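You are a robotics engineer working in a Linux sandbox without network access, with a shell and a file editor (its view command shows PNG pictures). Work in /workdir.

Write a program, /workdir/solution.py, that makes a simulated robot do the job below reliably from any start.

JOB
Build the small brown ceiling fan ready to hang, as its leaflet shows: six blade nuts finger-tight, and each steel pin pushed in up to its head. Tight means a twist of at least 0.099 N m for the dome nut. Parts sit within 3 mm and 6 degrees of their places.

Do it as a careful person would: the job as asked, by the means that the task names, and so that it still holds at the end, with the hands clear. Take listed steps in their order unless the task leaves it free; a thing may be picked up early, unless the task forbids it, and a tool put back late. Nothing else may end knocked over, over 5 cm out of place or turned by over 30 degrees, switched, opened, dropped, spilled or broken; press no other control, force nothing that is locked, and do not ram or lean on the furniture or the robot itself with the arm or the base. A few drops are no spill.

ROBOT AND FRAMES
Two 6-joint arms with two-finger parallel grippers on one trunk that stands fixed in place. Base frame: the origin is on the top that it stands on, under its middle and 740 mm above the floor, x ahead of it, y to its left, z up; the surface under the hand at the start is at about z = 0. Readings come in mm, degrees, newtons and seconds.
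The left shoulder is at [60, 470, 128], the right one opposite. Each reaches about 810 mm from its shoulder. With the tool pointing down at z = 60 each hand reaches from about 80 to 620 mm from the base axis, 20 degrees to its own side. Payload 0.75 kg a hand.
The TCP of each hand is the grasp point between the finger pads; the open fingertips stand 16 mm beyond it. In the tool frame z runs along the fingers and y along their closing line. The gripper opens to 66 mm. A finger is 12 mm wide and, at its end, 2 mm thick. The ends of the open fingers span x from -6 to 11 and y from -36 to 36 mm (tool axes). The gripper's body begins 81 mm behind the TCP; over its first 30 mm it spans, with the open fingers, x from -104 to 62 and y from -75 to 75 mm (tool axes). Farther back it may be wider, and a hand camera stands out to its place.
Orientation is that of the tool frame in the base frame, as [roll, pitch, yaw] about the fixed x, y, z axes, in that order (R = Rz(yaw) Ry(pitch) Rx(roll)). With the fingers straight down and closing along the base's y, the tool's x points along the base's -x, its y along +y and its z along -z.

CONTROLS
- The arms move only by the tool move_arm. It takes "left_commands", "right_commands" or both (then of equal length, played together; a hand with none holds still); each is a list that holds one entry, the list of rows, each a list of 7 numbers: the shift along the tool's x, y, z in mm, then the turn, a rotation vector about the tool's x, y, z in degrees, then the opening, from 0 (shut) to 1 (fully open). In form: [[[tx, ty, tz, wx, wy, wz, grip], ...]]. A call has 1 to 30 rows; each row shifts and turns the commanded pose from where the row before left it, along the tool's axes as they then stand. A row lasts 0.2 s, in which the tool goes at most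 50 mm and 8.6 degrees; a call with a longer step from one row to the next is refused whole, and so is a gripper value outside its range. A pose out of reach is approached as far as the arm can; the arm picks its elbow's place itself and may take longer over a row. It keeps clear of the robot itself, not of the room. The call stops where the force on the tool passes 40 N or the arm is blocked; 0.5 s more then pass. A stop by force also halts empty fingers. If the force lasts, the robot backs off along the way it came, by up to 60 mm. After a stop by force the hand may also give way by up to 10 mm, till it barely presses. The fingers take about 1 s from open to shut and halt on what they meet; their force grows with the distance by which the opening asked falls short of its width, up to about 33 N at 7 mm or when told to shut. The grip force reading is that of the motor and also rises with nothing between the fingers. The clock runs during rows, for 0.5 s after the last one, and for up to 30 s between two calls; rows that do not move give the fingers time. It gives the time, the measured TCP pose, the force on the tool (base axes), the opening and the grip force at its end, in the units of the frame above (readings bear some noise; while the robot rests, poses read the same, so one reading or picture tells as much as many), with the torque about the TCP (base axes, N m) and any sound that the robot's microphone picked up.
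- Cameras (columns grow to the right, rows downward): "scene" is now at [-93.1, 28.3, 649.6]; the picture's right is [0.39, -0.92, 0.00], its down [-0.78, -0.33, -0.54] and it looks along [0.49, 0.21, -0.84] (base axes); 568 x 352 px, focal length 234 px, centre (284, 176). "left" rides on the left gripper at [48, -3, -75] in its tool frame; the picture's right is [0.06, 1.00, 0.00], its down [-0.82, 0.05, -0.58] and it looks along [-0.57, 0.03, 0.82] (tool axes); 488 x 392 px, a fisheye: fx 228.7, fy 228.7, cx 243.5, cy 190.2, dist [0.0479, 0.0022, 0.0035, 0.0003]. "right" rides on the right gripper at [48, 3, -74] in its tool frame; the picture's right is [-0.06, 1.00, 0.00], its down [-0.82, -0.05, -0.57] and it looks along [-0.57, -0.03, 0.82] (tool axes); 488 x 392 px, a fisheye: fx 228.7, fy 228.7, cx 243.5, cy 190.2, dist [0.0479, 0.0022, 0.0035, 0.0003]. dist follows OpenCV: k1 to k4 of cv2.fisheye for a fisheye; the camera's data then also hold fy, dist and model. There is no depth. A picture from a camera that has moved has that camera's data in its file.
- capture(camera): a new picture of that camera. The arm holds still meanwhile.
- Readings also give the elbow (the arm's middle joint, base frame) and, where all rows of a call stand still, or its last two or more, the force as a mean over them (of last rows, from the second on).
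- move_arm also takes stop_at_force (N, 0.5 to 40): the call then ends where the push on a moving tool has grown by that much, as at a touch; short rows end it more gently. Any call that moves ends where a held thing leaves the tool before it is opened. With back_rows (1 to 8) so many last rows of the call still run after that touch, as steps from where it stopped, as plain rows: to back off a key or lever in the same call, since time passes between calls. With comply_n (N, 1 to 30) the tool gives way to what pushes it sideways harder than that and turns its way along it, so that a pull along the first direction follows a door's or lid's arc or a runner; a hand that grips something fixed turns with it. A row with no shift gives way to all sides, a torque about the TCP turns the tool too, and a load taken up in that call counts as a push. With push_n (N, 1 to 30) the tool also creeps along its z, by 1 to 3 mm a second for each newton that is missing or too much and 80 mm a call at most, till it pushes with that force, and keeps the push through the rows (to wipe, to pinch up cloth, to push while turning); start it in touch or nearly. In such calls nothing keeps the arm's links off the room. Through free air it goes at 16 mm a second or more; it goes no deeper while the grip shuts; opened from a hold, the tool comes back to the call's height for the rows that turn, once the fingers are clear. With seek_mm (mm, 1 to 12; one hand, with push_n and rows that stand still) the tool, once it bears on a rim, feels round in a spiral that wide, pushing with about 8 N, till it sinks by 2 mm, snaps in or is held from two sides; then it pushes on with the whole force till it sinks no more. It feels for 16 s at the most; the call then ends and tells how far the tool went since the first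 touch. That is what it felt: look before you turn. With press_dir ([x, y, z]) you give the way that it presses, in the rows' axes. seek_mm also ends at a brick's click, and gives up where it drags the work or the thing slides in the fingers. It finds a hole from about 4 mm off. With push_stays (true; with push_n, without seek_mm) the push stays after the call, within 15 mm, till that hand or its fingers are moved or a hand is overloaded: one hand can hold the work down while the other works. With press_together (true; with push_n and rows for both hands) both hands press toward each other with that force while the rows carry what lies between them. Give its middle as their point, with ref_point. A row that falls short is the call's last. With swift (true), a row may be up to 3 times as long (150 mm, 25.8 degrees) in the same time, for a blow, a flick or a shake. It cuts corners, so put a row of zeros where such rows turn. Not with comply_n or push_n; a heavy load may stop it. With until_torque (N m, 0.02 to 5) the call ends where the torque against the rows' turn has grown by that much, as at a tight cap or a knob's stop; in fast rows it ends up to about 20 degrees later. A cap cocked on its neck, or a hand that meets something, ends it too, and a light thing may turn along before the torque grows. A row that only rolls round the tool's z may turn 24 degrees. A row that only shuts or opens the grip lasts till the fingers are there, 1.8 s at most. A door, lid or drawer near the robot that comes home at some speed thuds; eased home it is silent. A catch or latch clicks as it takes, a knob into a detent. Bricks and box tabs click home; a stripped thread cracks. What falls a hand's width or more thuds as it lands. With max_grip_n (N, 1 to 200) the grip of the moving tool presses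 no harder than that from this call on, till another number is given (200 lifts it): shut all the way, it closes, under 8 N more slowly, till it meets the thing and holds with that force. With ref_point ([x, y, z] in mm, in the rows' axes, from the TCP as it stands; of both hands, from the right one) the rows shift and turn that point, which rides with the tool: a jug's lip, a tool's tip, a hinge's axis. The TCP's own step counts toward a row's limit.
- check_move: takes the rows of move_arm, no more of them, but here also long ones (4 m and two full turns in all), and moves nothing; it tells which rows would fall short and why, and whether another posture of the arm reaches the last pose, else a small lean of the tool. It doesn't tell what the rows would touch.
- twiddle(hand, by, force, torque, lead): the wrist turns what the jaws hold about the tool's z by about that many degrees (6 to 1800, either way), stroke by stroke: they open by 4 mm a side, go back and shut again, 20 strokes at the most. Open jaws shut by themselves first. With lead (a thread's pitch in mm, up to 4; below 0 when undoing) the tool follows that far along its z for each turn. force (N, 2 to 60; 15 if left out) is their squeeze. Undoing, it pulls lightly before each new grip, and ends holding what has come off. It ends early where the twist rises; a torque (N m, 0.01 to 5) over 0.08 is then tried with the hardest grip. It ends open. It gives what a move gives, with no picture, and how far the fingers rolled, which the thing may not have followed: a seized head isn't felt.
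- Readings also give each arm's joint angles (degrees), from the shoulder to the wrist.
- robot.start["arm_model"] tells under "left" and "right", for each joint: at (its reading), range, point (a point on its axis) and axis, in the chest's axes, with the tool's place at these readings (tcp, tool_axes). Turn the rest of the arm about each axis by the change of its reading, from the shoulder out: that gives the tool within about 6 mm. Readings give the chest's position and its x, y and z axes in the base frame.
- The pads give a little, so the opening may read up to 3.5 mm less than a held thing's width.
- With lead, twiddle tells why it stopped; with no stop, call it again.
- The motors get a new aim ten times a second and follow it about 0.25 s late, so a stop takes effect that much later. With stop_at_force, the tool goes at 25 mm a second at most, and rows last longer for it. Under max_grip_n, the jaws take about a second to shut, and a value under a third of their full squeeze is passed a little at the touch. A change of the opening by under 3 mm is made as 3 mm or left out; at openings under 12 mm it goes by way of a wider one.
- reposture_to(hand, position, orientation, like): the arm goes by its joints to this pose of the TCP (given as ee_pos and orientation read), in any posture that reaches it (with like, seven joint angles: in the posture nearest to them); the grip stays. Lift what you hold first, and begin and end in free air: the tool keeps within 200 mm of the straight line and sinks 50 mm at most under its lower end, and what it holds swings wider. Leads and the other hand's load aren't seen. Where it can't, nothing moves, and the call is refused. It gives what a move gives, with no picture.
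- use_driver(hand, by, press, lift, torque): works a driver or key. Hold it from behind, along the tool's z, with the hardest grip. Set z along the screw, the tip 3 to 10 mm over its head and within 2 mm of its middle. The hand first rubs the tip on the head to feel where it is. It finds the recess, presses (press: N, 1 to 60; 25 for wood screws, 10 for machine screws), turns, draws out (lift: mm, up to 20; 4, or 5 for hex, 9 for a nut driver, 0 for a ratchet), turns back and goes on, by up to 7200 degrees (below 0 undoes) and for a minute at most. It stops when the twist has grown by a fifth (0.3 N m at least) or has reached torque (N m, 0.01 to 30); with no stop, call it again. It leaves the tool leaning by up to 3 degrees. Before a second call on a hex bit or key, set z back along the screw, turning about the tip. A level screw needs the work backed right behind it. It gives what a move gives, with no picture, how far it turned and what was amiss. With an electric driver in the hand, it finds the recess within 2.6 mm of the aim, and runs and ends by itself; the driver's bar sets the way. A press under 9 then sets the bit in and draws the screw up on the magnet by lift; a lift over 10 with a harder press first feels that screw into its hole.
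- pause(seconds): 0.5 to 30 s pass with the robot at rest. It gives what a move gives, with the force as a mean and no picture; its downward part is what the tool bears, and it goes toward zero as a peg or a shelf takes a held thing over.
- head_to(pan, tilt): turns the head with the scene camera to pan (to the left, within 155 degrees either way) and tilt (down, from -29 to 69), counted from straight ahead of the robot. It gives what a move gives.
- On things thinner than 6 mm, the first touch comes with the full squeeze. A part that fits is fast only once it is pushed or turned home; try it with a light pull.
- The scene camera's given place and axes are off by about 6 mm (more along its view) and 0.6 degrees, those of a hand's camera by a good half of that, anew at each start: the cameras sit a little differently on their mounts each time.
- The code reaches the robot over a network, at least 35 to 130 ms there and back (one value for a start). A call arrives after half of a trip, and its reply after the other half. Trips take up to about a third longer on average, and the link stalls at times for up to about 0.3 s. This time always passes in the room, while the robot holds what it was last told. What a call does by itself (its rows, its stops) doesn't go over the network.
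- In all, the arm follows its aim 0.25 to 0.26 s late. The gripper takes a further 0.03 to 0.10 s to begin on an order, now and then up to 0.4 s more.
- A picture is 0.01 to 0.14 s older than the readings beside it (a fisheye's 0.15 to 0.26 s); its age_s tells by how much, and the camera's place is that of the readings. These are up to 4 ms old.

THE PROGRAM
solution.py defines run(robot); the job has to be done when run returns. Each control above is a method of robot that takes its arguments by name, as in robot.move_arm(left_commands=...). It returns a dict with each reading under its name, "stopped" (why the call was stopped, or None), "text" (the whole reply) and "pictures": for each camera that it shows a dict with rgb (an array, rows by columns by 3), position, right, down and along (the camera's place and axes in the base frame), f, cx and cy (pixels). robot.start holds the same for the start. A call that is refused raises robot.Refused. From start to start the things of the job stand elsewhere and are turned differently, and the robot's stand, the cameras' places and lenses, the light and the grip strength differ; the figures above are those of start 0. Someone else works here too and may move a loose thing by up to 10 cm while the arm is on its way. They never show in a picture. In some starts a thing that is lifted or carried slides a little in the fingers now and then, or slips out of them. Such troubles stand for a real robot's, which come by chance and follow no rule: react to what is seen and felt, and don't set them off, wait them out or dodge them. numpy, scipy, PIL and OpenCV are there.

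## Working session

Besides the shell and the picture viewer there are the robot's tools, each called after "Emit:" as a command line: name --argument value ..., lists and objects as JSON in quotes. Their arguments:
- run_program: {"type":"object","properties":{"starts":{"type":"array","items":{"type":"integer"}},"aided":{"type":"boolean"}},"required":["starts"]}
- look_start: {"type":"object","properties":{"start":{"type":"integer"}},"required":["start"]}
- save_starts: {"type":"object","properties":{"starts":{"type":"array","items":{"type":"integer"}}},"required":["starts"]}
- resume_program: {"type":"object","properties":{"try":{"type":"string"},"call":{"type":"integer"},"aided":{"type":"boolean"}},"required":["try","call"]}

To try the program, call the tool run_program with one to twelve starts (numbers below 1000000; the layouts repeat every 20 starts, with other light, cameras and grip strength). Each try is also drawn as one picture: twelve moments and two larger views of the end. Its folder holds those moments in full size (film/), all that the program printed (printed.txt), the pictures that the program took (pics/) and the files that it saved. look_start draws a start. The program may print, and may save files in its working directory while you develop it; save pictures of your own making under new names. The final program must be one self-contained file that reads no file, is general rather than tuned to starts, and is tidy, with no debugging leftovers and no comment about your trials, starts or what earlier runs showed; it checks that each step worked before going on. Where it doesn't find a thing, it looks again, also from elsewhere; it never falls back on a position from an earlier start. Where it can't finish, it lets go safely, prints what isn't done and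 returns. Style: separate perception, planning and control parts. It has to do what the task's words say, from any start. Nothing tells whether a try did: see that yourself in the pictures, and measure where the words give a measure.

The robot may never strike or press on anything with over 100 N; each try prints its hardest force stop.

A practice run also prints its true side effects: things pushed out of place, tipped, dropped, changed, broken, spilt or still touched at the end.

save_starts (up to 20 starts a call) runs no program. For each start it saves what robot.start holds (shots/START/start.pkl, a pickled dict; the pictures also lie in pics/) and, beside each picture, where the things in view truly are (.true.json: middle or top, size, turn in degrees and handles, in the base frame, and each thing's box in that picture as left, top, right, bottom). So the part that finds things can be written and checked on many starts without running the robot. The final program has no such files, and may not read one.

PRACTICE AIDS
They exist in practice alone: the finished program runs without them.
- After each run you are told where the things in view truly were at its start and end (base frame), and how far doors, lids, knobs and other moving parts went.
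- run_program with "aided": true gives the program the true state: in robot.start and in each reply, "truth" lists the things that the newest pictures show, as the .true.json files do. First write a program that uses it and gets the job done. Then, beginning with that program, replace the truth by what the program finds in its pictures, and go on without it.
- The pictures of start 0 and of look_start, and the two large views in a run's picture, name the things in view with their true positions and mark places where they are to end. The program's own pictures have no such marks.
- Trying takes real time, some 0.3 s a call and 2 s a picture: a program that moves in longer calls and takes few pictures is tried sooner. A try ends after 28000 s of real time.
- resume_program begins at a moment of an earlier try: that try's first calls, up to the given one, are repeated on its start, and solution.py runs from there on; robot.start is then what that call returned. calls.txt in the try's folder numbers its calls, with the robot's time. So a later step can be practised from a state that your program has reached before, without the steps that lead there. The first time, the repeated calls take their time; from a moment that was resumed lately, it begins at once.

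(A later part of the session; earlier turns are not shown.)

```bash
cd /workdir && cat src/c_vision.py
```

```text
# ======================================================================================
# Perception: pictures, and the fitting of shapes to their edges
# ======================================================================================

def given_pose(picture):
    axes = np.array([picture["right"], picture["down"], picture["along"]], float).T
    return pose(picture["position"], Rotation.from_matrix(axes).as_matrix())


def blurred(image, sigma):
    return cv2.GaussianBlur(image, (0, 0), sigma)


def lookup(image, uv):
    """An image's values at places between its pixels; uv has the shape rows x columns x 2."""
    uv = uv.astype(np.float32)
    return cv2.remap(image, uv[..., 0], uv[..., 1], cv2.INTER_LINEAR, borderMode=cv2.BORDER_REPLICATE)


def blank(mask, uv, border):
    """Clear the convex hull of some pixels, and a border round it."""
    outline = cv2.convexHull(np.rint(np.clip(uv, -2000, 2000)).astype(np.int32))
    cv2.fillConvexPoly(mask, outline, 0)
    cv2.polylines(mask, [outline], True, 0, border)


class View:
    """A picture with its lens, the camera's pose T, and the mask of pixels that show the room."""

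    def __init__(self, picture, T, tint=None):
        self.rgb, self.T = np.asarray(picture["rgb"]), T
        self.focal = np.array([picture["f"], picture.get("fy", picture["f"])])
        self.centre = np.array([picture["cx"], picture["cy"]])
        self.dist = picture.get("dist")
        self.size = np.array(self.rgb.shape[1::-1])
        self.free = np.zeros(self.rgb.shape[:2], np.uint8)
        self.free[3:-3, 3:-3] = 1
        if self.dist is not None:
            corners = cv2.connectedComponents((blurred(self.rgb.max(2), 2) < 12).astype(np.uint8))[1]
            rim = np.isin(corners, [k for k in corners[[0, 0, -1, -1], [0, -1, 0, -1]] if k])
            rows, columns = np.indices(rim.shape)
            rim &= np.hypot(columns - self.centre[0], rows - self.centre[1]) > 0.5 * self.size[0]
            self.free[cv2.dilate(rim.astype(np.uint8), np.ones((13, 13))) > 0] = 0
        self.tint, self.maps = tint, {}

    @property
    def eye(self):
        return self.T[:3, 3]

    def bend(self, angle):
        k, s = self.dist, angle * angle
        return 1 + s * (k[0] + s * (k[1] + s * (k[2] + s * k[3])))

    def project(self, points):
        q = (points - self.eye) @ self.T[:3, :3]
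        if self.dist is None:
            return self.centre + self.focal * q[..., :2] / np.maximum(q[..., 2:], 1e-3)
        r = np.maximum(np.hypot(q[..., :1], q[..., 1:2]), 1e-9)
        angle = np.arctan2(r, q[..., 2:])
        return self.centre + self.focal * q[..., :2] * angle * self.bend(np.minimum(angle, 1.5)) / r

    def rays(self, uv):
        q = (np.asarray(uv, float) - self.centre) / self.focal
        if self.dist is None:
            return unit(np.concatenate([q, 1 + 0 * q[..., :1]], -1)) @ self.T[:3, :3].T
        r = angle = np.linalg.norm(q, axis=-1, keepdims=True)
        for _ in range(8):
            angle = r / self.bend(angle)
        return np.concatenate([unit(q) * np.sin(angle), np.cos(angle)], -1) @ self.T[:3, :3].T

    def on_level(self, uv, z=0.0):
        d = self.rays(uv)
        return self.eye + d * (z - self.eye[2]) / np.minimum(d[..., 2:], -1e-3)

    def pixels(self, uv):
        """Flat indices of the nearest pixels; those outside go to the masked border."""
        u = np.clip(np.rint(uv), 0, self.size - 1).astype(np.int32)
        return u[..., 1] * self.size[0] + u[..., 0]

    def shows(self, points):
        return self.free.ravel()[self.pixels(self.project(points))] > 0

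    def mask_fingers(self, tool, width):
        s = np.linspace(0, 1, 5)[:, None, None, None]
        for side in (-1, 1):
            corners = apply(tool, finger_corners(width, side))
            for a, b in zip(corners, corners[1:]):
                rings = np.stack([a, b])
                uv = self.project(rings + s * (np.roll(rings, 1, 1) - rings)).reshape(-1, 2)
                blank(self.free, uv, 5)

    def cached(self, key, make):
        if key not in self.maps:
            self.maps[key] = make()
        return self.maps[key]

    @property
    def smooth(self):
        return self.cached("smooth", lambda: blurred(self.rgb.astype(np.float32), 0.6))

    @property
    def colour(self):
        """Redness, yellowness and brightness, as logarithms."""
        def make():
            r, g, b = np.moveaxis(np.log(blurred(self.rgb.astype(np.float32), 0.8) + 4), 2, 0)
            return np.dstack([r - g, g - b, g])
        return self.cached("colour", make)

    def table_colour(self):
        """The median colour of the table top in front of the robot."""
        grid = brick(np.arange(130, 530, 8), np.arange(-500, 500, 8), [0])
        seen = self.colour.reshape(-1, 3)[self.pixels(self.project(grid[self.shows(grid)]))]
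        if self.tint is not None:
            seen = seen[np.abs(seen[:, :2] - self.tint[:2]).max(1) < 0.05]
        return np.median(seen, axis=0) if len(seen) > 40 else self.tint

    def paint(self, paint):
        """For each pixel, from 0 to 1, how much it looks like that paint."""
        def make():
            table = self.cached("table", self.table_colour)
            tint = table if self.tint is None else self.tint
            red, yellow, light = np.moveaxis(self.colour - np.float32([*tint[:2], table[2]]), 2, 0)
            grey = ramp(-red - yellow, 0.08, 0.22)
            return {BROWN: lambda: ramp(red - 0.2 * yellow, 0.04, 0.12) * ramp(yellow, 0.4, 0.28),
                    BRASS: lambda: ramp(yellow - 0.5 * np.maximum(red, 0), 0.15, 0.35),
                    STEEL: lambda: grey * ramp(light, -1.1, -0.7),
                    BLACK: lambda: ramp(-red - yellow, 0.02, 0.15) * ramp(light, -0.35, -0.7),
                    CREAM: lambda: ramp(light, 0.15, 0.4) * ramp(red, -0.02, -0.08),
                    SHADE: lambda: ramp(light, -0.5, -1.3)}[paint]().astype(np.float32)
        return self.cached(("paint", paint), make)

    def edge_maps(self, reach):
        """Strength of the edges within reach of each pixel, for eight directions of their normals."""
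        def thin():
            image = self.colour * np.float32([3, 1.5, 1])
            gx, gy = (cv2.Sobel(image, cv2.CV_32F, *order, scale=0.125) for order in ((1, 0), (0, 1)))
            xx, xy, yy = (gx * gx).sum(2), (gx * gy).sum(2), (gy * gy).sum(2)
            slopes = [np.sqrt(np.abs(xx * c * c + 2 * xy * c * s + yy * s * s))
                      for c, s in drum((1, 0), sides=16)[:8, :2].astype(np.float32)]
            excess = [np.maximum(slopes[k] - 1.3 * slopes[k - 4] - 0.008, 0) for k in range(8)]
            return [e / (e + 0.04) for e in excess]

        def make():
            kernel = cv2.getStructuringElement(cv2.MORPH_ELLIPSE, (2 * reach - 1,) * 2)
            wide = [cv2.dilate(e, kernel) for e in self.cached("thin", thin)]
            return np.stack([((e - 0.6 * cv2.blur(e, (10 * reach + 5,) * 2)) * self.free).ravel() for e in wide])
        return self.cached(("edges", reach), make)

    def forget(self):
        self.maps.clear()


def hidden(eye, points, triangles):
    """Which of the points lie behind one of the triangles."""
    t, d = (triangles - eye).astype(np.float32), (points - eye).astype(np.float32)
    if not len(t) or not len(d):
        return np.zeros(len(d), bool)
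    axis = unit(unit(d).mean(0))
    cone = np.arccos(np.clip(unit(d) @ axis, -1, 1).min())
    centres, sizes = t.mean(1), np.linalg.norm(t - t.mean(1, keepdims=True), axis=2).max(1)
    ranges = np.linalg.norm(centres, axis=1)
    off = np.arccos(np.clip(centres @ axis / ranges, -1, 1)) - np.arcsin(np.minimum(sizes / ranges, 1))
    normals = np.cross(t[:, 1] - t[:, 0], t[:, 2] - t[:, 0])
    depths = (normals * t[:, 0]).sum(1)
    keep = (depths < 0) & ((off < cone) | (sizes > ranges))
    t, behind = t[keep], d @ normals[keep].T < depths[keep]
    for i in range(3):
        behind &= d @ np.cross(t[:, i - 1], t[:, i]).T <= 0
    return behind.any(1)


class Outline:
    """Points along those edges of a mesh that a view shows, with outward normals in the picture."""

    def __init__(self, view, mesh, T, blockers, most=400):
        self.view = view
        eye = apply(inv(T), view.eye)
        e = mesh.edges
        sight = unit(eye - (e[:, :3] + e[:, 3:6]) / 2)
        f1, f2 = (e[:, 6:9] * sight).sum(1), (e[:, 9:12] * sight).sum(1)
        marks = e[:, 12] == Mesh.MARK
        rims = ((f1 > 0) != (f2 > 0)) & ~marks
        keep = np.where(marks, f1 > 0.25, rims | (e[:, 12] == Mesh.CREASE) & (f1 > 0))
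        e, sight, marks, rims = e[keep], sight[keep], marks[keep], rims[keep]
        a, b = apply(T, e[:, :3]), apply(T, e[:, 3:6])
        ends = np.r_[0, np.cumsum(np.minimum(np.linalg.norm(view.project(a) - view.project(b), axis=1), 600))]
        self.spacing = max(2.0, ends[-1] / most / 2)
        s = np.arange(self.spacing / 2, ends[-1], self.spacing)
        i = np.searchsorted(ends, s) - 1
        points = a[i] + ((s - ends[i]) / (ends[i + 1] - ends[i]))[:, None] * (b[i] - a[i])
        inside = view.shows(points)
        i, points = i[inside], points[inside]
        R = T[:3, :3]
        lift = np.where(marks[:, None], e[:, 6:9], unit(e[:, 6:9] + e[:, 9:12]))
        lifted = points + (0.25 * lift + 0.4 * sight)[i] @ R.T
        seen = ~hidden(view.eye, lifted, np.vstack([apply(T, mesh.triangles), blockers]))
        i, points = i[seen], points[seen]
        uv = view.project(points)
        along = unit(view.project(points + 0.05 * unit(b - a)[i]) - uv)
        outward = view.project(points + 0.05 * np.where(marks[:, None], e[:, 9:12], lift)[i] @ R.T) - uv
        normals = along[:, ::-1] * (-1, 1)
        self.normals = normals * np.where((normals * outward).sum(1) < 0, -1, 1)[:, None]
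        self.local, self.paints = apply(inv(T), points), e[i, 13].astype(int)
        self.rims, self.borders = rims[i], (rims | marks)[i]

    def __len__(self):
        return len(self.local)

    def slopes(self, T):
        """The points' pixels, and how these move as the pose is nudged."""
        uv = self.view.project(apply(T, self.local))
        moves = [self.view.project(apply(nudged(T, step), self.local)) - uv for step in 0.01 * np.eye(6)]
        return uv, np.stack(moves, -1) / 0.01

    def contrast(self, uv, gap):
        """How much more of its paint lies inside than outside each border point."""
        result = np.zeros(uv.shape[:-1], np.float32)
        for paint in np.unique(self.paints[self.borders]):
            k = self.borders & (self.paints == paint)
            image, step = self.view.paint(paint).ravel(), gap * self.normals[k]
            result[..., k] = (image[self.view.pixels(uv[..., k, :] - step)]
                              - image[self.view.pixels(uv[..., k, :] + step)])
        return result

    def crossings(self, uv, reach):
        """Offsets along the normals at which the picture has edges, and the strengths of these."""
        s = np.arange(-reach - 1, reach + 1.01, 0.5)
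        line = uv[:, None] + s[:, None] * self.normals[:, None]
        along = self.normals[:, None, ::-1] * (-1, 1)
        profile = sum(lookup(self.view.smooth, line + k * along) for k in (-1, 0, 1)) / 3
        slope = np.linalg.norm(profile[:, 2:] - profile[:, :-2], axis=2)
        left, mid, right = slope[:, :-2], slope[:, 1:-1], slope[:, 2:]
        offsets = s[2:-2] + 0.25 * np.clip((left - right) / np.minimum(left - 2 * mid + right, -1e-6), -1, 1)
        relative = np.maximum(mid - 1.5, 0) / (profile[:, 2:-2].mean(2) + 25)
        strengths = ((mid > left) & (mid >= right)) * relative ** 2 / (relative ** 2 + 0.07 ** 2)
        gain = self.contrast(np.moveaxis(line[:, 2:-2], 1, 0), 2.0).T
        return offsets, strengths * np.where(self.borders[:, None], 0.75 + 0.35 * gain, 0.6)


class Fit:
    """A fitted pose with its covariance, and how well the pictures bear it out."""

    def __init__(self, T, C, information=None, support=0.0, count=0, score=0.0, contrast=0.0):
        self.T, self.C, self.information = T, C, information
        self.support, self.count, self.score, self.contrast = support, count, score, contrast


def outlines(views, mesh, T, blockers, most=400):
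    found = [Outline(view, mesh, T, blockers, most) for view in views]
    return [o for o in found if len(o) >= 6]


def search(mesh, T, C, views, blockers, keep):
    """The best few poses on a grid over all that the covariance C allows, with the grid's step in pixels."""
    found = outlines(views, mesh, T, blockers, 160)
    if not found:
        return [], 0
    slopes = [o.slopes(T) for o in found]
    values, vectors = np.linalg.eigh(C)
    root = vectors * np.sqrt(np.maximum(values, 0))
    across = np.vstack([np.einsum("ni,nij->nj", o.normals, J) for o, (_, J) in zip(found, slopes)]) @ root
    powers, axes = np.linalg.eigh(2 * across.T @ across / len(across))
    pixels = np.sqrt(np.maximum(powers, 1e-9))
    if pixels.max() < 1.2:
        return [(0.0, T)], 1
    for reach in (1, 2, 3, 4, 6, 8, 12):
        counts = np.rint(2.4 * pixels / (reach + 1.2) - 0.2)
        if np.prod(2 * counts + 1) * len(across) < 2.5e6:
            break
    ranges = [np.arange(-n, n + 1) * (reach + 1.2) / p for n, p in zip(counts, pixels)]
    grid = np.stack(np.meshgrid(*ranges), -1).reshape(-1, 6)
    grid = grid[(grid ** 2).sum(1) < 8]
    steps = grid @ (root @ axes).T
    scores = -0.01 * (grid ** 2).sum(1)
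    for o, (uv, J) in zip(found, slopes):
        places = np.float32(uv) + (np.float32(steps) @ np.float32(J.reshape(-1, 6).T)).reshape(len(steps), -1, 2)
        bins = np.rint(np.arctan2(o.normals[:, 1], o.normals[:, 0]) * 8 / np.pi).astype(int) % 8
        edges = o.view.edge_maps(reach)[bins, o.view.pixels(places)]
        scores += (edges + 0.4 * o.contrast(places, reach + 1.5)).sum(1) / len(across)
    best = []
    while len(best) < keep and scores.max() > (0.7 * best[0][0] if best else -9):
        k = scores.argmax()
        best.append((scores[k], nudged(T, steps[k])))
        scores[np.linalg.norm((grid - grid[k]) * pixels, axis=1) < 1.9 * (reach + 1.2)] = -9
    return best, reach


def refine(mesh, T, guess, C, views, blockers, widths):
    """Draw the pose T to the nearest edges, within ever fewer pixels. The last unknown is the edges' swell."""
    prior = np.diag(np.full(7, 1 / 0.25 ** 2))
    prior[:6, :6] = np.linalg.inv(C + 1e-6 * np.eye(6))
    for width in widths:
        found = outlines(views, mesh, T, blockers)
        if not found:
            return Fit(guess, C)
        rows, offsets, strengths, contrasts = [], [], [], []
        for o in found:
            uv, J = o.slopes(T)
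            rows.append(np.c_[np.einsum("ni,nij->nj", o.normals, J), o.borders])
            crossing, strength = o.crossings(uv, np.ceil(2.5 * width))
            offsets.append(crossing), strengths.append(strength), contrasts.append(o.contrast(uv, 2.0)[o.rims])
        A, offsets, strengths = np.vstack(rows), np.vstack(offsets), np.vstack(strengths)
        trust = min(1.0, 150 / len(A)) / 0.5 ** 2
        away, step = np.r_[difference(guess, T), 0], np.zeros(7)
        for sigma in width * np.array([1, 1, 0.85, 0.7, 0.7, 0.7]):
            weights = strengths * np.exp(-0.5 * ((offsets - (A @ step)[:, None]) / sigma) ** 2)
            total = weights.sum(1)
            aims = (weights * offsets).sum(1) / (total + 1e-9)
            w = trust * total / (total + 0.25) / max(1.0, sigma)
            H = A.T @ (w[:, None] * A)
            step = np.linalg.solve(H + prior, A.T @ (w * aims) - prior @ away)
        T = nudged(T, step[:6])
    near = (strengths * np.exp(-0.5 * ((offsets - (A @ step)[:, None]) / 0.8) ** 2)).max(1)
    borders = A[:, 6] > 0
    support = float(np.minimum(near[borders] / 0.5, 1).mean()) if borders.any() else 0.0
    contrasts = np.concatenate(contrasts)
    contrast = float(contrasts.mean()) if len(contrasts) else 0.0
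    surprise = (away + step) @ prior @ (away + step)
    information = H[:6, :6] - np.outer(H[:6, 6], H[:6, 6]) / (H[6, 6] + prior[6, 6])
    return Fit(T, np.linalg.inv(information + prior[:6, :6]), information, support, len(A),
               near.mean() + 0.2 * contrast - 0.003 * surprise, contrast)


def fit(mesh, guesses, views, blockers=None, keep=2):
    """The pose of a mesh that best suits the views, near one of the guesses: pairs of pose and covariance."""
    blockers = np.zeros((0, 3, 3)) if blockers is None else blockers
    starts = []
    for guess, C in guesses:
        best, reach = search(mesh, guess, C, views, blockers, keep)
        starts += [(score, T, guess, C, reach) for score, T in best]
    results = [Fit(*guesses[0])]
    for _, T, guess, C, reach in sorted(starts, key=lambda s: -s[0])[:keep + (len(guesses) > 1)]:
        widths = [reach + 1.0] * (1 + (reach > 2)) + [2.0] * (reach > 1) + [1.3, 0.9]
        results.append(refine(mesh, T, guess, C, views, blockers, widths))
    return max(results, key=lambda r: r.score if r.count else -9.0)
```

```bash
cd /workdir && cat src/d_chain.py src/e_scene.py
```

```text
# ======================================================================================
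# Kinematics of an arm, and its calibration against things that its camera sees
# ======================================================================================

MOUNT_ERROR = (3.0, 3.0, 6.0, 0.4, 0.4, 0.4)


def hinge(axis, angle):
    c, s = np.cos(np.radians(angle)), np.sin(np.radians(angle))
    i, j = (axis + 1) % 3, (axis + 2) % 3
    T = np.eye(4)
    T[i, i], T[i, j], T[j, i], T[j, j] = c, -s, s, c
    return T


def read_pose(reply, side):
    return pose(reply[side + "_ee_pos"],
                Rotation.from_euler("xyz", reply[side + "_orientation"], degrees=True).as_matrix())


class Chain:
    """Six joints with a spherical wrist. At zero angles the arm stands upright."""

    AXES = (2, 1, 1, 2, 1, 2)

    def __init__(self, start, side):
        model = start["arm_model"][side]
        self.used = [i for i, (low, high) in enumerate(model["range"]) if high > low]
        at, points, axes, ranges = (np.array(model[key], float)[self.used] for key in ("at", "point", "axis", "range"))
        self.shoulder = points[1] + np.array([0, 0, start["chest position"][2]])
        self.signs, self.links = np.ones(6), []
        joints = [points[1], points[1], points[2], points[2], points[4], points[4]]
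        T = np.eye(4)
        for i, axis in enumerate(self.AXES):
            self.links.append(pose(apply(inv(T), joints[i])))
            self.signs[i] = np.sign(T[:3, axis] @ axes[i])
            T = T @ self.links[i] @ hinge(axis, self.signs[i] * at[i])
        self.hand = inv(T) @ pose(model["tcp"], np.array(model["tool_axes"], float).T)
        self.hand = pose(self.hand[2, 3] * EZ, rot(heading(self.hand[:3, 0]) * EZ))
        self.upper, self.fore = self.links[2][[0, 2], 3], self.links[4][2, 3]
        self.links[0], self.links[4] = pose(self.shoulder), shift(z=self.fore)
        self.links[2] = shift(self.upper[0], 0, self.upper[1])
        self.limits = np.sort(ranges * self.signs[:, None], axis=1)

    def angles(self, readings):
        return np.array(readings, float)[self.used] * self.signs

    def readings(self, q):
        result = np.zeros(7)
        result[self.used] = q * self.signs
        return result.tolist()

    def frames(self, q):
        result, T = [], np.eye(4)
        for link, axis, angle in zip(self.links, self.AXES, q):
            T = T @ link @ hinge(axis, angle)
            result.append(T)
        return result + [T @ self.hand]

    def tool(self, q):
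        return self.frames(q)[-1]

    def solve(self, T, near=None):
        """Joint angles for a tool pose, elbow up; with the wrist bent forward, or else nearest to near."""
        flange = T @ inv(self.hand)
        d = flange[:3, 3] - self.shoulder
        out, length, upper = np.hypot(d[0], d[1]), np.linalg.norm(d), np.linalg.norm(self.upper)
        cosine = (upper ** 2 + length ** 2 - self.fore ** 2) / (2 * upper * length)
        if abs(cosine) > 1:
            return None
        slope = np.arctan2(out, d[2]) - np.arccos(cosine)
        fore = np.degrees(np.arctan2(out - upper * np.sin(slope), d[2] - upper * np.cos(slope))) % 360
        lift = np.degrees(slope - np.arctan2(*self.upper))
        M = (hinge(2, heading(d)) @ hinge(1, fore))[:3, :3].T @ flange[:3, :3]
        roll, bend = heading(M[:, 2]), np.degrees(np.arccos(np.clip(M[2, 2], -1, 1)))
        twist = heading((hinge(2, roll) @ hinge(1, bend))[:3, :3].T @ M[:, 0])
        q = np.array([heading(d), lift, fore - lift, roll, bend, twist])
        if near is None:
            return q
        options = [near + wrap(o - near) for o in (q, q + (0, 0, 0, 180, -2 * bend, 180))]
        return min(options, key=lambda o: np.abs(o - near).sum())

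    def loads(self, q):
        """Rough torques of the arm's own weight on its joints, in N m."""
        F = self.frames(q)
        masses = [((F[1][:3, 3] + F[2][:3, 3]) / 2, 1.2, 2), ((F[2][:3, 3] + F[4][:3, 3]) / 2, 1.4, 3),
                  (apply(F[6], (-5, 0, -120)), 0.9, 6)]
        torques = np.zeros(6)
        for point, mass, joints in masses:
            for j in range(1, joints):
                lever, axis = point - F[j][:3, 3], F[j][:3, self.AXES[j]]
                torques[j] += 0.00981 * mass * (lever[0] * axis[1] - lever[1] * axis[0])
        return torques


def fit_fingers(pictures, mount, tint):
    """The tool's pose in the axes of its camera, from the fingers' edges in pictures at full opening."""
    rows = []
    for side in (-1, 1):
        p = (FINGER_EDGES + (0, FULL_OPENING / 2, 0)) * (1, side, 1)
        for a, b, s, t, out in ((0, 1, 0.1, 0.9, (0, -side, 1)), (1, 2, 0.02, 0.85, (0, -side, 0)),
                                (0, 4, 0.03, 0.6, (1, side, 1))):
            rows.append([*(p[a] + s * (p[b] - p[a])), *(p[a] + t * (p[b] - p[a])), *unit((1, 0, -1)), *unit(out),
                         Mesh.MARK, BLACK])
    views = [View(picture, np.eye(4), tint) for picture in pictures]
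    for view in views:
        view.maps["table"] = tint
    guess = inv(mount)
    return fit(Mesh(edges=np.array(rows)), [(guess, spread(MOUNT_ERROR, np.eye(4), guess))], views, keep=4)


class Calibration:
    """Where a hand truly is for given joint readings.

    The unknowns are an offset and a give under load for each joint, the error of the camera's mount, and the
    place and heading of a landmark on the table that the camera has seen from several sides. The base moves the
    whole arm so that it agrees with the other one about the landmark.
    """

    SIGMAS = np.r_[[1.5] * 6, 0.001, 0.3, 0.5, 0.5, 0.5, 0.001, MOUNT_ERROR, 15, 15, 10]

    def __init__(self, chain, mount):
        self.chain, self.given_mount = chain, mount
        self.x, self.C = np.zeros(len(self.SIGMAS)), np.diag(self.SIGMAS ** 2)
        self.base, self.anchor, self.fingers, self.sightings = np.eye(4), np.eye(4), None, []

    def offsets(self, q, x=None, loads=None):
        x = self.x if x is None else x
        return x[:6] + x[6:12] * (self.chain.loads(q) if loads is None else loads)

    def frames(self, q):
        return self.base @ np.array(self.chain.frames(q + self.offsets(q)))

    def tool(self, q):
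        return self.frames(q)[-1]

    def solve(self, T, near=None):
        true = self.chain.solve(inv(self.base) @ T, near)
        return None if true is None else true - self.offsets(true - self.offsets(true))

    def mount(self, x=None):
        return nudged(self.given_mount, (self.x if x is None else x)[12:18])

    def landmark(self, x=None):
        x = self.x if x is None else x
        return self.anchor @ shift(x[18], x[19]) @ hinge(2, x[20])

    def predicted(self, q, x, loads):
        """The landmark's pose in the camera's axes."""
        return inv(self.chain.tool(q + self.offsets(q, x, loads)) @ self.mount(x)) @ self.landmark(x)

    def doubt(self, q):
        """Covariance of the landmark's pose as the camera should see it."""
        loads = self.chain.loads(q)
        seen = self.predicted(q, self.x, loads)
        J = np.array([difference(seen, self.predicted(q, self.x + step, loads)) / 0.01
                      for step in 0.01 * np.eye(len(self.x))]).T
        return J @ self.C @ J.T + self.noise(seen)

    @staticmethod
    def noise(seen):
        return spread([0.3] * 3 + [0.1] * 3, np.eye(4), seen)

    @staticmethod
    def whitener(found, extra):
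        return np.linalg.cholesky(np.linalg.inv(np.linalg.inv(found.information + 1e-4 * np.eye(6)) + extra)).T

    def see_fingers(self, found):
        self.fingers = found.T, self.whitener(found, spread([0.4] * 3 + [0.3] * 3))

    def sighting(self, q, camera, found):
        seen = inv(camera) @ found.T
        return q, self.chain.loads(q), seen, self.whitener(found, self.noise(seen))

    def misfits(self, x):
        return [W @ difference(seen, self.predicted(q, x, loads)) for q, loads, seen, W in self.sightings]

    def update(self):
        def residuals(x):
            blocks = self.misfits(x)
            if self.fingers:
                blocks.append(self.fingers[1] @ difference(self.fingers[0], inv(self.mount(x))))
            return np.reshape(blocks, (-1, 6))

        for k in range(4):
            r = residuals(self.x)
            w = np.repeat(1 / (1 + (r ** 2).sum(1) / 15), 6) ** (k / 3)
            J = np.array([(residuals(self.x + step) - r).ravel() / 0.01 for step in 0.01 * np.eye(len(self.x))]).T
            self.C = np.linalg.inv(J.T @ (w[:, None] * J) + np.diag(self.SIGMAS ** -2))
            self.x = self.x - self.C @ (J.T @ (w * r.ravel()) + self.x / self.SIGMAS ** 2)


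# ======================================================================================
# Perception: finding the parts on the table
# ======================================================================================

TABLE_AREA = (90.0, 620.0, -420.0, 540.0)


class Thing:
    """A part and where it is. It is loose until it is fitted to the fan, and firm once it has no play there."""

    def __init__(self, kind, T):
        self.kind, self.T, self.fitted, self.firm = kind, T, False, False
        self.play = np.zeros((6, 6))

    @property
    def middle(self):
        return apply(self.T, self.kind.middle)


def on_table(T, place, yaw, height=0.6, tilt=0.4):
    """A guess for a resting part, with the doubt about its place and its heading."""
    return T, spread([place, place, height, tilt, tilt, yaw], pose(T[:3, 3]), T)


def level(T):
    """The nearest pose that stands upright on the table."""
    return shift(T[0, 3], T[1, 3]) @ turn(z=heading(T[:3, 0]))


def blockers_of(things):
    return np.vstack([np.zeros((0, 3, 3))] + [apply(t.T, t.kind.mesh.triangles) for t in things])


def lumps_of(things):
    return [(lump, t.T) for t in things for lump in t.kind.lumps]


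def around(point, reach):
    return (max(point[0] - reach, TABLE_AREA[0]), min(point[0] + reach, TABLE_AREA[1]),
            max(point[1] - reach, TABLE_AREA[2]), min(point[1] + reach, TABLE_AREA[3]))


class TableMap:
    """Several views laid flat on levels over the table, without the lumps that are known already."""

    def __init__(self, views, lumps, area, step, border):
        self.views, self.step, self.border = views, step, int(border / step) + 2
        self.xs, self.ys = (np.arange(low - self.border * step, high + self.border * step, step)
                            for low, high in (area[:2], area[2:]))
        self.layers, self.masks = {}, [view.free.copy() for view in views]
        for view, mask in zip(views, self.masks):
            for lump, T in lumps:
                points = apply(T, lump.skin)
                ahead = points[unit(points - view.eye) @ view.T[:3, 2] > 0.2]
                if len(ahead) > 2:
                    blank(mask, view.project(ahead), 3)

    def layer(self, paint, z):
        """How much each place on that level looks like the paint, and how well it is seen."""
        if (paint, z) not in self.layers:
            points = np.dstack(np.broadcast_arrays(self.xs[:, None], self.ys, z))
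            total = seen = 0
            for view, mask in zip(self.views, self.masks):
                k = view.pixels(view.project(points))
                weight = mask.ravel()[k] * 400.0 / np.linalg.norm(points - view.eye, axis=2)
                total, seen = total + weight * view.paint(paint).ravel()[k], seen + weight
            self.layers[paint, z] = np.float32([total, seen]) / np.float32(seen + 0.1)
        return self.layers[paint, z]

    def mean(self, paint, points):
        total, b = 0, self.border
        for x, y, z in points:
            i, j = round(x / self.step), round(y / self.step)
            layer = self.layer(paint, 2 * self.step * round(z / self.step / 2))
            total = total + layer[:, b + i:len(self.xs) - b + i, b + j:len(self.ys) - b + j]
        return total[0] / np.maximum(total[1], 0.6 * len(points))

    def peaks(self, kind, rest, period, count):
        """The poses at which a part's paint fills its inside and stops at its border."""
        skin = apply(rest, kind.skin)
        directions = drum((1, 0), sides=12)
        halo = skin[(skin @ directions.T).argmax(0)] + max(6.0, 2 * self.step) * directions
        halo[:, 2] = apply(rest, kind.core)[:, 2].mean()
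        oblong = np.ptp(skin[:, :2], axis=0).max() > 1.7 * np.ptp(skin[:, :2], axis=0).min()
        yaws = np.arange(0, period, 6 if kind.radius > 60 else 15) if oblong else [0]
        scores = []
        for yaw in yaws:
            sides = np.array([self.mean(kind.paint, side) for side in apply(turn(z=yaw), halo).reshape(4, 3, 3)])
            inside = self.mean(kind.paint, apply(turn(z=yaw) @ rest, kind.core))
            scores.append(inside - 0.5 * sides.mean(0) - 0.5 * sides.max(0))
        scores = np.array(scores)
        best = blurred(scores.max(0), 0.7)
        size = 2 * int(0.4 * np.ptp(skin[:, :2], axis=0).min() / self.step) + 3
        tops = np.argwhere((best >= cv2.dilate(best, np.ones((size, size)))) & (best > 0.05))
        tops = sorted(tops, key=lambda ij: -best[tuple(ij)])[:count]
        return [(best[i, j], shift(self.xs[i + self.border], self.ys[j + self.border])
                 @ turn(z=yaws[scores[:, i, j].argmax()]) @ rest, oblong) for i, j in tops]


def best_views(views, kind, T, blockers, count):
    """The views that show most of a part."""
    sizes = [len(o) * o.spacing for o in (Outline(view, kind.mesh, T, blockers, 80) for view in views)]
    return [views[k] for k in np.argsort(sizes)[::-1][:count] if sizes[k] > 12]


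def turned(T, yaw, about=None):
    """T turned about an upright line through a point, or through its origin."""
    about = T[:3, 3] if about is None else about
    return pose(about) @ turn(z=yaw) @ pose(-about) @ T


def headings(kind, T, period, oblong, place):
    """Guesses that cover the headings which a part found at about T may have."""
    if not period:
        return [on_table(T, place, 0.1)]
    yaws = np.arange(0, period, 180 if oblong else 15)
    return [on_table(turned(T, yaw, apply(T, kind.middle)), place, 6) for yaw in yaws]


def overlaps(kind, T, things):
    core = apply(T, kind.core)
    return any(((apply(inv(t.T), core) @ lump.planes[:, :3].T + lump.planes[:, 3]).max(1) < 1).mean() > 0.3
               for t in things for lump in t.kind.lumps)


def detect(kind, views, known, count, area=TABLE_AREA, fixtures=()):
    """Up to count parts of a kind that rest within an area; each comes with its fit and its holder."""
    step = 4.0 if kind.radius > 40 else 2.0
    table = TableMap(views, lumps_of(known) + list(fixtures), area, step, np.abs(kind.skin).max() + 25)
    blockers, found = blockers_of(known), []
    for rest, period, holder in RESTS[kind]:
        for score, T, oblong in table.peaks(kind, rest, period, 2 * count + 3):
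            chosen = best_views(views, kind, T, blockers, 3)
            if chosen:
                result = fit(kind.mesh, headings(kind, T, period, oblong, step + 1.5), chosen, blockers)
                result.merit = result.support + 0.5 * result.contrast + 0.5 * score
                base = level(result.T @ inv(rest))
                result.T, result.holder = base @ rest, [(lump, base) for lump in holder]
                found.append(result)
    taken, results = list(known), []
    for result in sorted(found, key=lambda r: -r.merit):
        if len(results) < count and result.merit > 0.9 and not overlaps(kind, result.T, taken):
            taken.append(Thing(kind, result.T))
            results.append(result)
    return results


def drilled(T, holes, views, yaws):
    """T turned by that one of the yaws which lays its y along some cross holes: pairs of height and barrel radius."""
    disc = np.vstack([drum((1.2, 0), sides=4), drum((2.6, 0), sides=8)])

    def plainness(yaw):
        total = 0.0
        for (height, barrel), side, view in itertools.product(holes, (-1, 1), views):
            X = T @ turn(z=yaw)
            mouth = apply(X, np.c_[disc[:, 0], side * np.sqrt(barrel ** 2 - disc[:, 0] ** 2), height + disc[:, 1]])
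            sight = view.eye - mouth.mean(0)
            if angle_between(sight, side * X[:3, 1]) < 68 and view.shows(mouth).all():
                colours = lookup(view.colour, view.project(mouth + np.outer((0, -7, 7), X[:3, 2])[:, None]))
                contrast = np.linalg.norm((colours[1:] - colours[0]) * (3, 1.5, 1), axis=2).min(0)
                total += np.minimum(contrast, 0.8).mean() / np.linalg.norm(sight)
        return total
    return T @ turn(z=max(yaws, key=plainness))


def find_backdrop(view):
    """Lumps for the leaflet and the other pale boards that stand behind the parts, leaning back."""
    xs, lumps = np.arange(330, 900, 4), []
    for y in np.arange(TABLE_AREA[2], 440, 30):
        points = brick(xs, y + np.arange(0, 31, 10), [0]).reshape(len(xs), -1, 3)
        pale = lookup(np.maximum(view.paint(STEEL), view.paint(CREAM)), view.project(points))
        onward = cv2.blur(pale, (1, 25), anchor=(0, 0))
        hits = ((pale > 0.6) & (onward > 0.7)).any(1)
        if hits.any():
            x = xs[hits.argmax()] - 3
            corners = [(x + dx, y + dy, z) for dx, z in ((0, 0), (200, 0), (115, 310), (200, 310)) for dy in (0, 30)]
            lumps.append((Lump(np.array(corners, float), 100), np.eye(4)))
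    return lumps
```

```bash
cd /workdir && cat src/f_planning.py src/g_grasps.py
```

```text
# ======================================================================================
# Planning: free space and ways through it
# ======================================================================================

class Trouble(Exception):
    """A step cannot go on as it was planned."""


class Obstacles:
    """Convex lumps at their places, over the table."""

    def __init__(self, placed):
        self.planes = [lump.planes @ inv(T) for lump, T in placed]
        self.middles = np.array([apply(T, lump.middle) for lump, T in placed])
        self.radii = np.array([lump.radius for lump, _ in placed])

    def gap(self, points, margins, limit=30.0, table=True):
        """The least distance of the points, less their margins, to anything; at most limit."""
        least = min(limit, (points[:, 2] - margins).min()) if table else limit
        near = cdist(points, self.middles) - self.radii - margins[:, None] < least
        for k in np.nonzero(near.any(0))[0]:
            planes, chosen = self.planes[k], near[:, k]
            least = min(least, ((points[chosen] @ planes[:, :3].T + planes[:, 3]).max(1) - margins[chosen]).min())
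        return least


class Room:
    """All that is known to stand on the table."""

    def __init__(self, shoulders):
        self.things, self.holders, self.boards = [], [], []
        self.fixtures = [(Lump(drum((55, 0), (55, 110)), 100), np.eye(4)),
                         (Lump(drum((40, 110), (40, 700)), 100), np.eye(4))]
        for x, y, _ in shoulders:
            self.fixtures += [(Lump(drum((108, 0), (108, 25), (70, 60)), 100), shift(x, y)),
                              (Lump(drum((75, 0), (75, 170)), 100), shift(x, y))]

    def loose(self, kind=None):
        return [t for t in self.things if not t.fitted and kind in (None, t.kind)]

    def others(self, *things):
        return [t for t in self.things if t not in things]

    def obstacles(self, without=(), extra=()):
        return Obstacles(self.fixtures + self.boards + self.holders + lumps_of(self.others(*without)) + list(extra))


def finger_skin():
    corners = finger_corners(0, 1)
    return np.vstack([Lump(np.vstack([a, b]), spacing).skin
                      for a, b, spacing in zip(corners, corners[1:], (3.5, 6, 8, 10, 10))])


FINGER_SKIN = finger_skin()
BODY_SKIN = np.vstack([Lump(points, 14).skin for points in HAND_BODY])


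def hand_skin(width):
    """Points on the hand, and margins for them that grow with their distance from the fingertips."""
    finger = FINGER_SKIN + (0, width / 2, 0)
    points = np.vstack([finger, finger * (1, -1, 1), BODY_SKIN])
    return points, 0.6 + 0.045 * (FINGERTIP - points[:, 2])


class Planner:
    """Postures and routes of one arm."""

    REACH = np.array([7.5, 7.5, 6.0, 3.5, 3.5, 3.0])

    def __init__(self, calibration):
        self.calibration, self.chain = calibration, calibration.chain
        self.limits = self.chain.limits + (6, -6)
        self.limits[2], self.limits[4, 0] = (24, 150), 14
        self.random = np.random.default_rng(0)

    def posture(self, T):
        q = self.calibration.solve(T)
        if q is None or (q < self.limits[:, 0]).any() or (q > self.limits[:, 1]).any():
            return None
        return q if np.hypot(*(T[:2, 3] - self.chain.shoulder[:2])) > 160 else None

    def strain(self, q):
        """A cost for postures near the joints' limits."""
        room = np.minimum(q - self.limits[:, 0], self.limits[:, 1] - q)
        return float((ramp(room, 25, 0) ** 2).sum())

    def gap(self, q, obstacles, width, load=None, table=True):
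        """Free distance round the arm; load holds the points of what it carries, in the tool's axes."""
        frames = self.calibration.frames(q)
        shoulder, elbow, wrist = (frames[k][:3, 3] for k in (1, 2, 4))
        links = np.vstack([np.linspace((shoulder + elbow) / 2, elbow, 4), np.linspace(elbow, wrist, 9)])
        points, margins = hand_skin(width)
        if load is not None:
            points, margins = np.vstack([points, load]), np.r_[margins, np.zeros(len(load))]
        points, margins = np.vstack([apply(frames[-1], points), links]), np.r_[margins, np.full(len(links), 52)]
        return obstacles.gap(points, margins, table=table)

    def least_gap(self, poses, obstacles, width, load=None):
        """The least distance to things along straight lines through the poses; below zero if there is no way."""
        least, last = 30.0, None
        for A, B in zip(poses, poses[1:] or poses):
            for s in np.linspace(0, 1, int(distance(A, B) / 12) + 2):
                q = self.posture(blend(A, B, s))
                if q is None or last is not None and np.abs(q - last).max() > 25:
                    return -99.0
                least, last = min(least, self.gap(q, obstacles, width, load, table=False)), q
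                if least < 0:
                    return least
        return least

    def length(self, a, b):
        return np.linalg.norm((a - b) * self.REACH, axis=-1)

    def route(self, start, goal, obstacles, width, load=None, margin=16.0):
        """Postures between which the arm can go straight in its joints."""
        ends = [(q, self.gap(q, obstacles, width, load) - 1) for q in (start, goal)]

        def free(a, b):
            n = int(self.length(a, b) / 12) + 2
            for k in self.random.permutation(n):
                q = a + (b - a) * k / (n - 1)
                needed = min([margin] + [gap + 0.12 * self.length(q, end) for end, gap in ends])
                if self.gap(q, obstacles, width, load) < needed:
                    return False
            return True

        if free(start, goal):
            return [start, goal]
        trees = [[[start]], [[goal]]]
        for k in range(500):
            tree, other = trees[k % 2], trees[1 - k % 2]
            scatter = min(0.4 + k / 60, 2.5) * np.array([14, 12, 14, 14, 16, 25])
            q = start + (goal - start) * self.random.random() + scatter * (self.random.normal(size=6) - np.eye(6)[1])
            q = np.clip(q, self.limits[:, 0], self.limits[:, 1])
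            branch = min(tree, key=lambda path: self.length(path[-1], q))
            q = branch[-1] + (q - branch[-1]) * min(1.0, 300 / (self.length(branch[-1], q) + 1e-9))
            if self.posture(self.calibration.tool(q)) is None or not free(branch[-1], q):
                continue
            tree.append(branch + [q])
            meet = min(other, key=lambda path: self.length(path[-1], q))
            if free(q, meet[-1]):
                return shortened((tree[-1] + meet[::-1])[::-1 if k % 2 else 1], free)
        raise Trouble("no free way for the arm")

    def vantages(self, target, reach, attitudes, obstacles, width=FULL_OPENING, load=None):
        """Those postures with the given yaws and leans from which the camera sees a target beyond the fingers."""
        for yaw, lean in attitudes:
            tool = pose(target, pointing(yaw, lean))
            q = self.posture(tool @ pose(-self.calibration.mount()[:3, 3] - reach * (rot(-15 * EY) @ EZ)))
            if q is not None and self.gap(q, obstacles, width, load) > 15:
                yield q


def shortened(path, free):
    result, i = [path[0]], 0
    while i < len(path) - 1:
        i = next(j for j in range(len(path) - 1, i, -1) if j == i + 1 or free(path[i], path[j]))
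        result.append(path[i])
    return result


# ======================================================================================
# Planning: how to hold a part so that it can be taken at one place and left at another
# ======================================================================================

APPROACH, LIFT = 45.0, 45.0
SQUEEZE = {NUT: 10, REEL: 15}


class Grasp:
    """A way to hold a part whose width between the pads is known.

    The tool has a yaw and a lean in the part's frame, and the point lies depth beyond its TCP and pad along its x.
    A grasp that does not mount is good for moving the part on the table only.
    """

    def __init__(self, point, yaw, lean, depth, width, cost, mounts=True, pad=4.0, slack=12.0):
        self.point, self.T = point, pose(point, pointing(yaw, lean)) @ shift(-pad, 0, -depth)
        self.width, self.opening, self.cost, self.mounts = width, width + slack, cost, mounts


def tips_over(height, lean):
    """The height of the fingertips' middle when their lower corner is at that height."""
    return height + 5.2 * abs(np.sin(np.radians(lean)))


def both_ways(*leans):
    return [sign * lean for lean in leans for sign in (1, -1)]


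GRASPS = {
    BLADE: [Grasp((50, 0, tips_over(3, lean)), yaw, lean, 16, 21, abs(lean) / 30 + yaw / 180, yaw == 0, slack=16)
            for yaw in (0, 180) for lean in [0] + both_ways(10, 20, 30)],
    NUT: [Grasp((0, 0, 1.8), 0, 0, 16, 13, 0, pad=0)]
    + [Grasp((0, 0, tips_over(1.2, lean)), 0, lean, 14.5, 13, abs(lean) / 30, False, slack=10)
       for lean in (15, 25, 35, 45, -15, -30)],
    ROD: [Grasp((0, 0, 170), 90, lean, 6, 20, abs(lean - 12) / 40) for lean in (0, 12, 24)],
    PIN: [Grasp((1.5, 0, -5), 0, lean, 16, 12.5, cost, slack=10) for lean, cost in ((120, 0), (126, 0), (133, 1))],
    BELL: [Grasp((0, 0, 60.5), 0, lean, 9, 34, abs(lean - 60) / 40 if lean > 0 else 0.8)
           for lean in (52, 60, 68, -48, -56)]
    + [Grasp((0, 0, tips_over(54, lean)), 0, lean, 16, 34, 0.3, False) for lean in (0, 25)],
    RING: [Grasp((0, 0, 8), 0, lean, 13, 36, abs(lean - 54) / 40) for lean in (44, 50, 54, 57)]
    + [Grasp((0, 0, tips_over(1.5, lean)), 0, lean, 16, 36, 0.3, False) for lean in (0, 25, -25)],
    CUP: [Grasp((8 * np.sign(lean), side * 42, 44), 0, lean, 16, 4, abs(lean - 45) / 40 if lean > 0 else 0.8, slack=12)
          for side in (-1, 1) for lean in (35, 45, 55, -40)]
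    + [Grasp((0, 42, 41), 0, 0, 16, 4, 0.3, False, slack=12)],
    SHACKLE: [Grasp((0, 0, 50), 0, lean, 9, 28, abs(lean - 35) / 40, abs(lean) > 15)
              for lean in (0, 25, 35, 45, 55, -25, -40)],
    REEL: [Grasp((0, 0, 0), 0, lean, 11, 30, abs(lean - 55) / 80) for lean in (45, 55, 62, -45, -55)],
}


class Place:
    """A pose at which a part is taken or left; turns about its z by the period do as well (0: by any angle).

    The way leads out of a fit, in the room's axes. A part that lies free has none.
    """

    def __init__(self, T, period, way=None):
        self.T, self.period, self.way = T, period, way


class Stance:
    """A grasp at a place: the poses of the part and of the tool, and the way by which the two leave together."""

    def __init__(self, grasp, T, way, cost):
        self.grasp, self.T, self.tool, self.way, self.cost = grasp, T, T @ grasp.T, way, cost


def reachable_stances(planner, kind, place, grasp, near):
    points, margins = hand_skin(grasp.opening)
    for flip, angle in itertools.product((0, 180) if kind is REEL else (0,), np.arange(0, 360, place.period or 15)):
        T = place.T @ turn(x=flip) @ turn(z=angle)
        tool = T @ grasp.T
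        roll = abs(angle_between(tool[:3, 1], EZ) - 90)
        if tool[2, 2] > 0 or place.way is None and roll > 8 or (apply(tool, points)[:, 2] - margins).min() < -1.5:
            continue
        ways = [LIFT * EZ, 3 * EZ - APPROACH * tool[:3, 2]] if place.way is None else [place.way]
        for rank, way in enumerate(ways):
            postures = [planner.posture(X) for X in (tool, moved(tool, way), tool @ shift(z=-APPROACH))]
            if all(q is not None for q in postures):
                cost = np.mean([planner.strain(q) for q in postures]) * 2 + planner.length(postures[0], near) / 1500
                yield Stance(grasp, T, way, cost + roll / 30 + 0.5 * rank)


def best_stance(planner, kind, places, grasp, obstacles, near):
    """The cheapest stance with a free way for the open hand and for the loaded one, or None."""
    best, load = None, apply(inv(grasp.T), kind.skin)
    options = [s for place in places for s in reachable_stances(planner, kind, place, grasp, near)]
    for s in sorted(options, key=lambda s: s.cost):
        if best and s.cost >= best.cost:
            break
        away = moved(s.tool, s.way)
        gap = planner.least_gap([s.tool, s.tool @ shift(z=-APPROACH)], obstacles, grasp.opening)
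        if gap >= 0:
            gap = min(gap, planner.least_gap([s.tool, away], obstacles, grasp.width))
        loaded = [blend(s.tool, away, 0.2), away] if places[0].way is None and kind is not ROD else [away]
        if gap >= 0 and planner.least_gap(loaded, obstacles, grasp.width, load) >= 0:
            s.cost += 2 * ramp(gap, 8, 0) ** 2
            best = s if best is None or s.cost < best.cost else best
    return best


def plan_transfer(planner, kind, start, ends, obstacles, near):
    """The stances in which to take a part and to leave it at one of the ends, or None."""
    best, least = None, np.inf
    for grasp in sorted(GRASPS[kind], key=lambda g: g.cost):
        if grasp.cost + 0.5 < least and (grasp.mounts or ends[0].way is None):
            first = best_stance(planner, kind, [start], grasp, obstacles, near)
            last = first and best_stance(planner, kind, ends, grasp, obstacles, planner.posture(first.tool))
            if last and grasp.cost + first.cost + last.cost < least:
                best, least = (first, last), grasp.cost + first.cost + last.cost
    return best


def can_take(planner, thing, obstacles, near):
    place = Place(thing.T, thing.kind.period)
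    return any(best_stance(planner, thing.kind, [place], grasp, obstacles, near) for grasp in GRASPS[thing.kind])


def free_spots(kind, lumps, near, area=(90, 560, -160, 515), cell=5.0):
    """Places at which a part may be laid down, the roomiest first."""
    low = np.array(area[::2])
    grid = np.ones(((np.array(area[1::2]) - low) / cell).astype(int)[::-1], np.uint8)
    grid[[0, -1]] = grid[:, [0, -1]] = 0
    for lump, T in lumps:
        if apply(T, lump.corners)[:, 2].min() < 130:
            blank(grid, (apply(T, lump.corners)[:, :2] - low) / cell, 1)
    clearance = cell * cv2.distanceTransform(grid, cv2.DIST_L2, 5)
    rest = next((T for T, _, holder in RESTS[kind] if not holder), None)
    if rest is None:
        return
    points = brick(np.arange(area[0], area[1], 10), np.arange(area[2], area[3], 10), [0])
    period = kind.period if kind.period > 60 or tilt_of(rest) > 45 else 0
    yaws, scores = (0, -25, 25, -50, 50, -90, 90) if period else (0,), []
    for yaw in yaws:
        outline = thinned(apply(turn(z=yaw) @ rest, kind.skin)[:, :2], 12)
        gaps = lookup(clearance, (points[:, None, :2] + outline - low) / cell).min(1)
        score = np.minimum(gaps, 60) - np.linalg.norm(points[:, :2] - near[:2], axis=1) / 25 - abs(yaw) / 10
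        scores.append(np.where(gaps > 10, score, -np.inf))
    scores = np.array(scores)
    while np.isfinite(scores.max()):
        i, k = np.unravel_index(scores.argmax(), scores.shape)
        yield Place(pose(points[k]) @ turn(z=yaws[i]) @ rest, period)
        scores[i, np.linalg.norm(points - points[k], axis=1) < 35] = -np.inf


class Joint:
    """How a part goes onto its host. The seat, the way out of it and the peek are in the host's frame.

    The two begin to hold each other at that depth along the way, with the tip of the part leading. At the peek the
    camera sees both. The play is the covariance of the seated part's pose, and the side, a yaw and a lean of the
    tool, is the one from which the result is best checked.
    """

    def __init__(self, kind, host, seat, period, depth, peek, play, way=EZ, tip=0.0, side=None):
        self.kind, self.host, self.seat, self.period, self.depth = kind, host, seat, period, depth
        self.peek, self.play, self.way, self.tip, self.side = np.array(peek, float), play, way, tip * EZ, side

    def place(self, host, reach=None):
        """The seat, with the way to the height of the peek, or by that reach."""
        return Place(host.T @ self.seat, self.period, (reach or self.peek @ self.way) * host.T[:3, :3] @ self.way)


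def blade_joint(seat):
    play = spread([0.6, 0.6, 0.6, 1, 5, 1], shift(x=14), np.eye(4))
    return Joint(BLADE, MOTOR, seat, 360, STUD_TOP - DECK, seat[:3, :3] @ (-28, 0, 30), play)


def nut_joint(seat, side):
    seat = seat @ shift(0, side * STUD_SIDE, PLATE)
    return Joint(NUT, MOTOR, seat, 0, STUD_TOP - DECK - PLATE, 34 * EZ, spread([0.3, 0.3, 0.5, 1, 1, 20]))


def socket_joint(kind, host, z, side):
    play = spread([0.3, 0.3, 0.2, 0.6, 0.6, 3], shift(z=14), np.eye(4))
    return Joint(kind, host, shift(z=z), 180, 28, 44 * EZ, play, side=side)


def sleeve_joint(kind, z, bore=0.0):
    play = spread([0.7, 0.7, 0.3, 1, 1, 0.1])
    return Joint(kind, ROD, shift(z=z), 0, ROD_LENGTH - z - bore, (ROD_LENGTH - z + 16) * EZ, play, tip=bore)


def pin_joint(host, z):
    play = spread([0.3, 0.3, 0.5, 1.5, 1.5, 0.1])
    return Joint(PIN, host, shift(0, 14, z) @ turn(x=90), 0, PIN_LENGTH, (0, 52, -5), play, EY, PIN_LENGTH, (0, 45))


BLADE_JOINTS = [(blade_joint(seat), [nut_joint(seat, side) for side in (-1, 1)]) for seat in stud_pairs()]
HANGER_JOINTS = [
    socket_joint(ROD, MOTOR, COLLAR, (-90, 45)), pin_joint(ROD, ROD_HOLES[0]),
    sleeve_joint(BELL, -13, 49), sleeve_joint(RING, 53), sleeve_joint(CUP, 65),
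    socket_joint(SHACKLE, ROD, ROD_HOLES[1] - SHACKLE_HOLES[0], (-90, 45)), pin_joint(SHACKLE, SHACKLE_HOLES[0]),
    Joint(REEL, SHACKLE, shift(z=SHACKLE_HOLES[1]) @ turn(x=90), 0, 26, 42 * EZ, spread([0.4, 0.4, 0.7, 1, 1, 0.1])),
    pin_joint(SHACKLE, SHACKLE_HOLES[1])]
```

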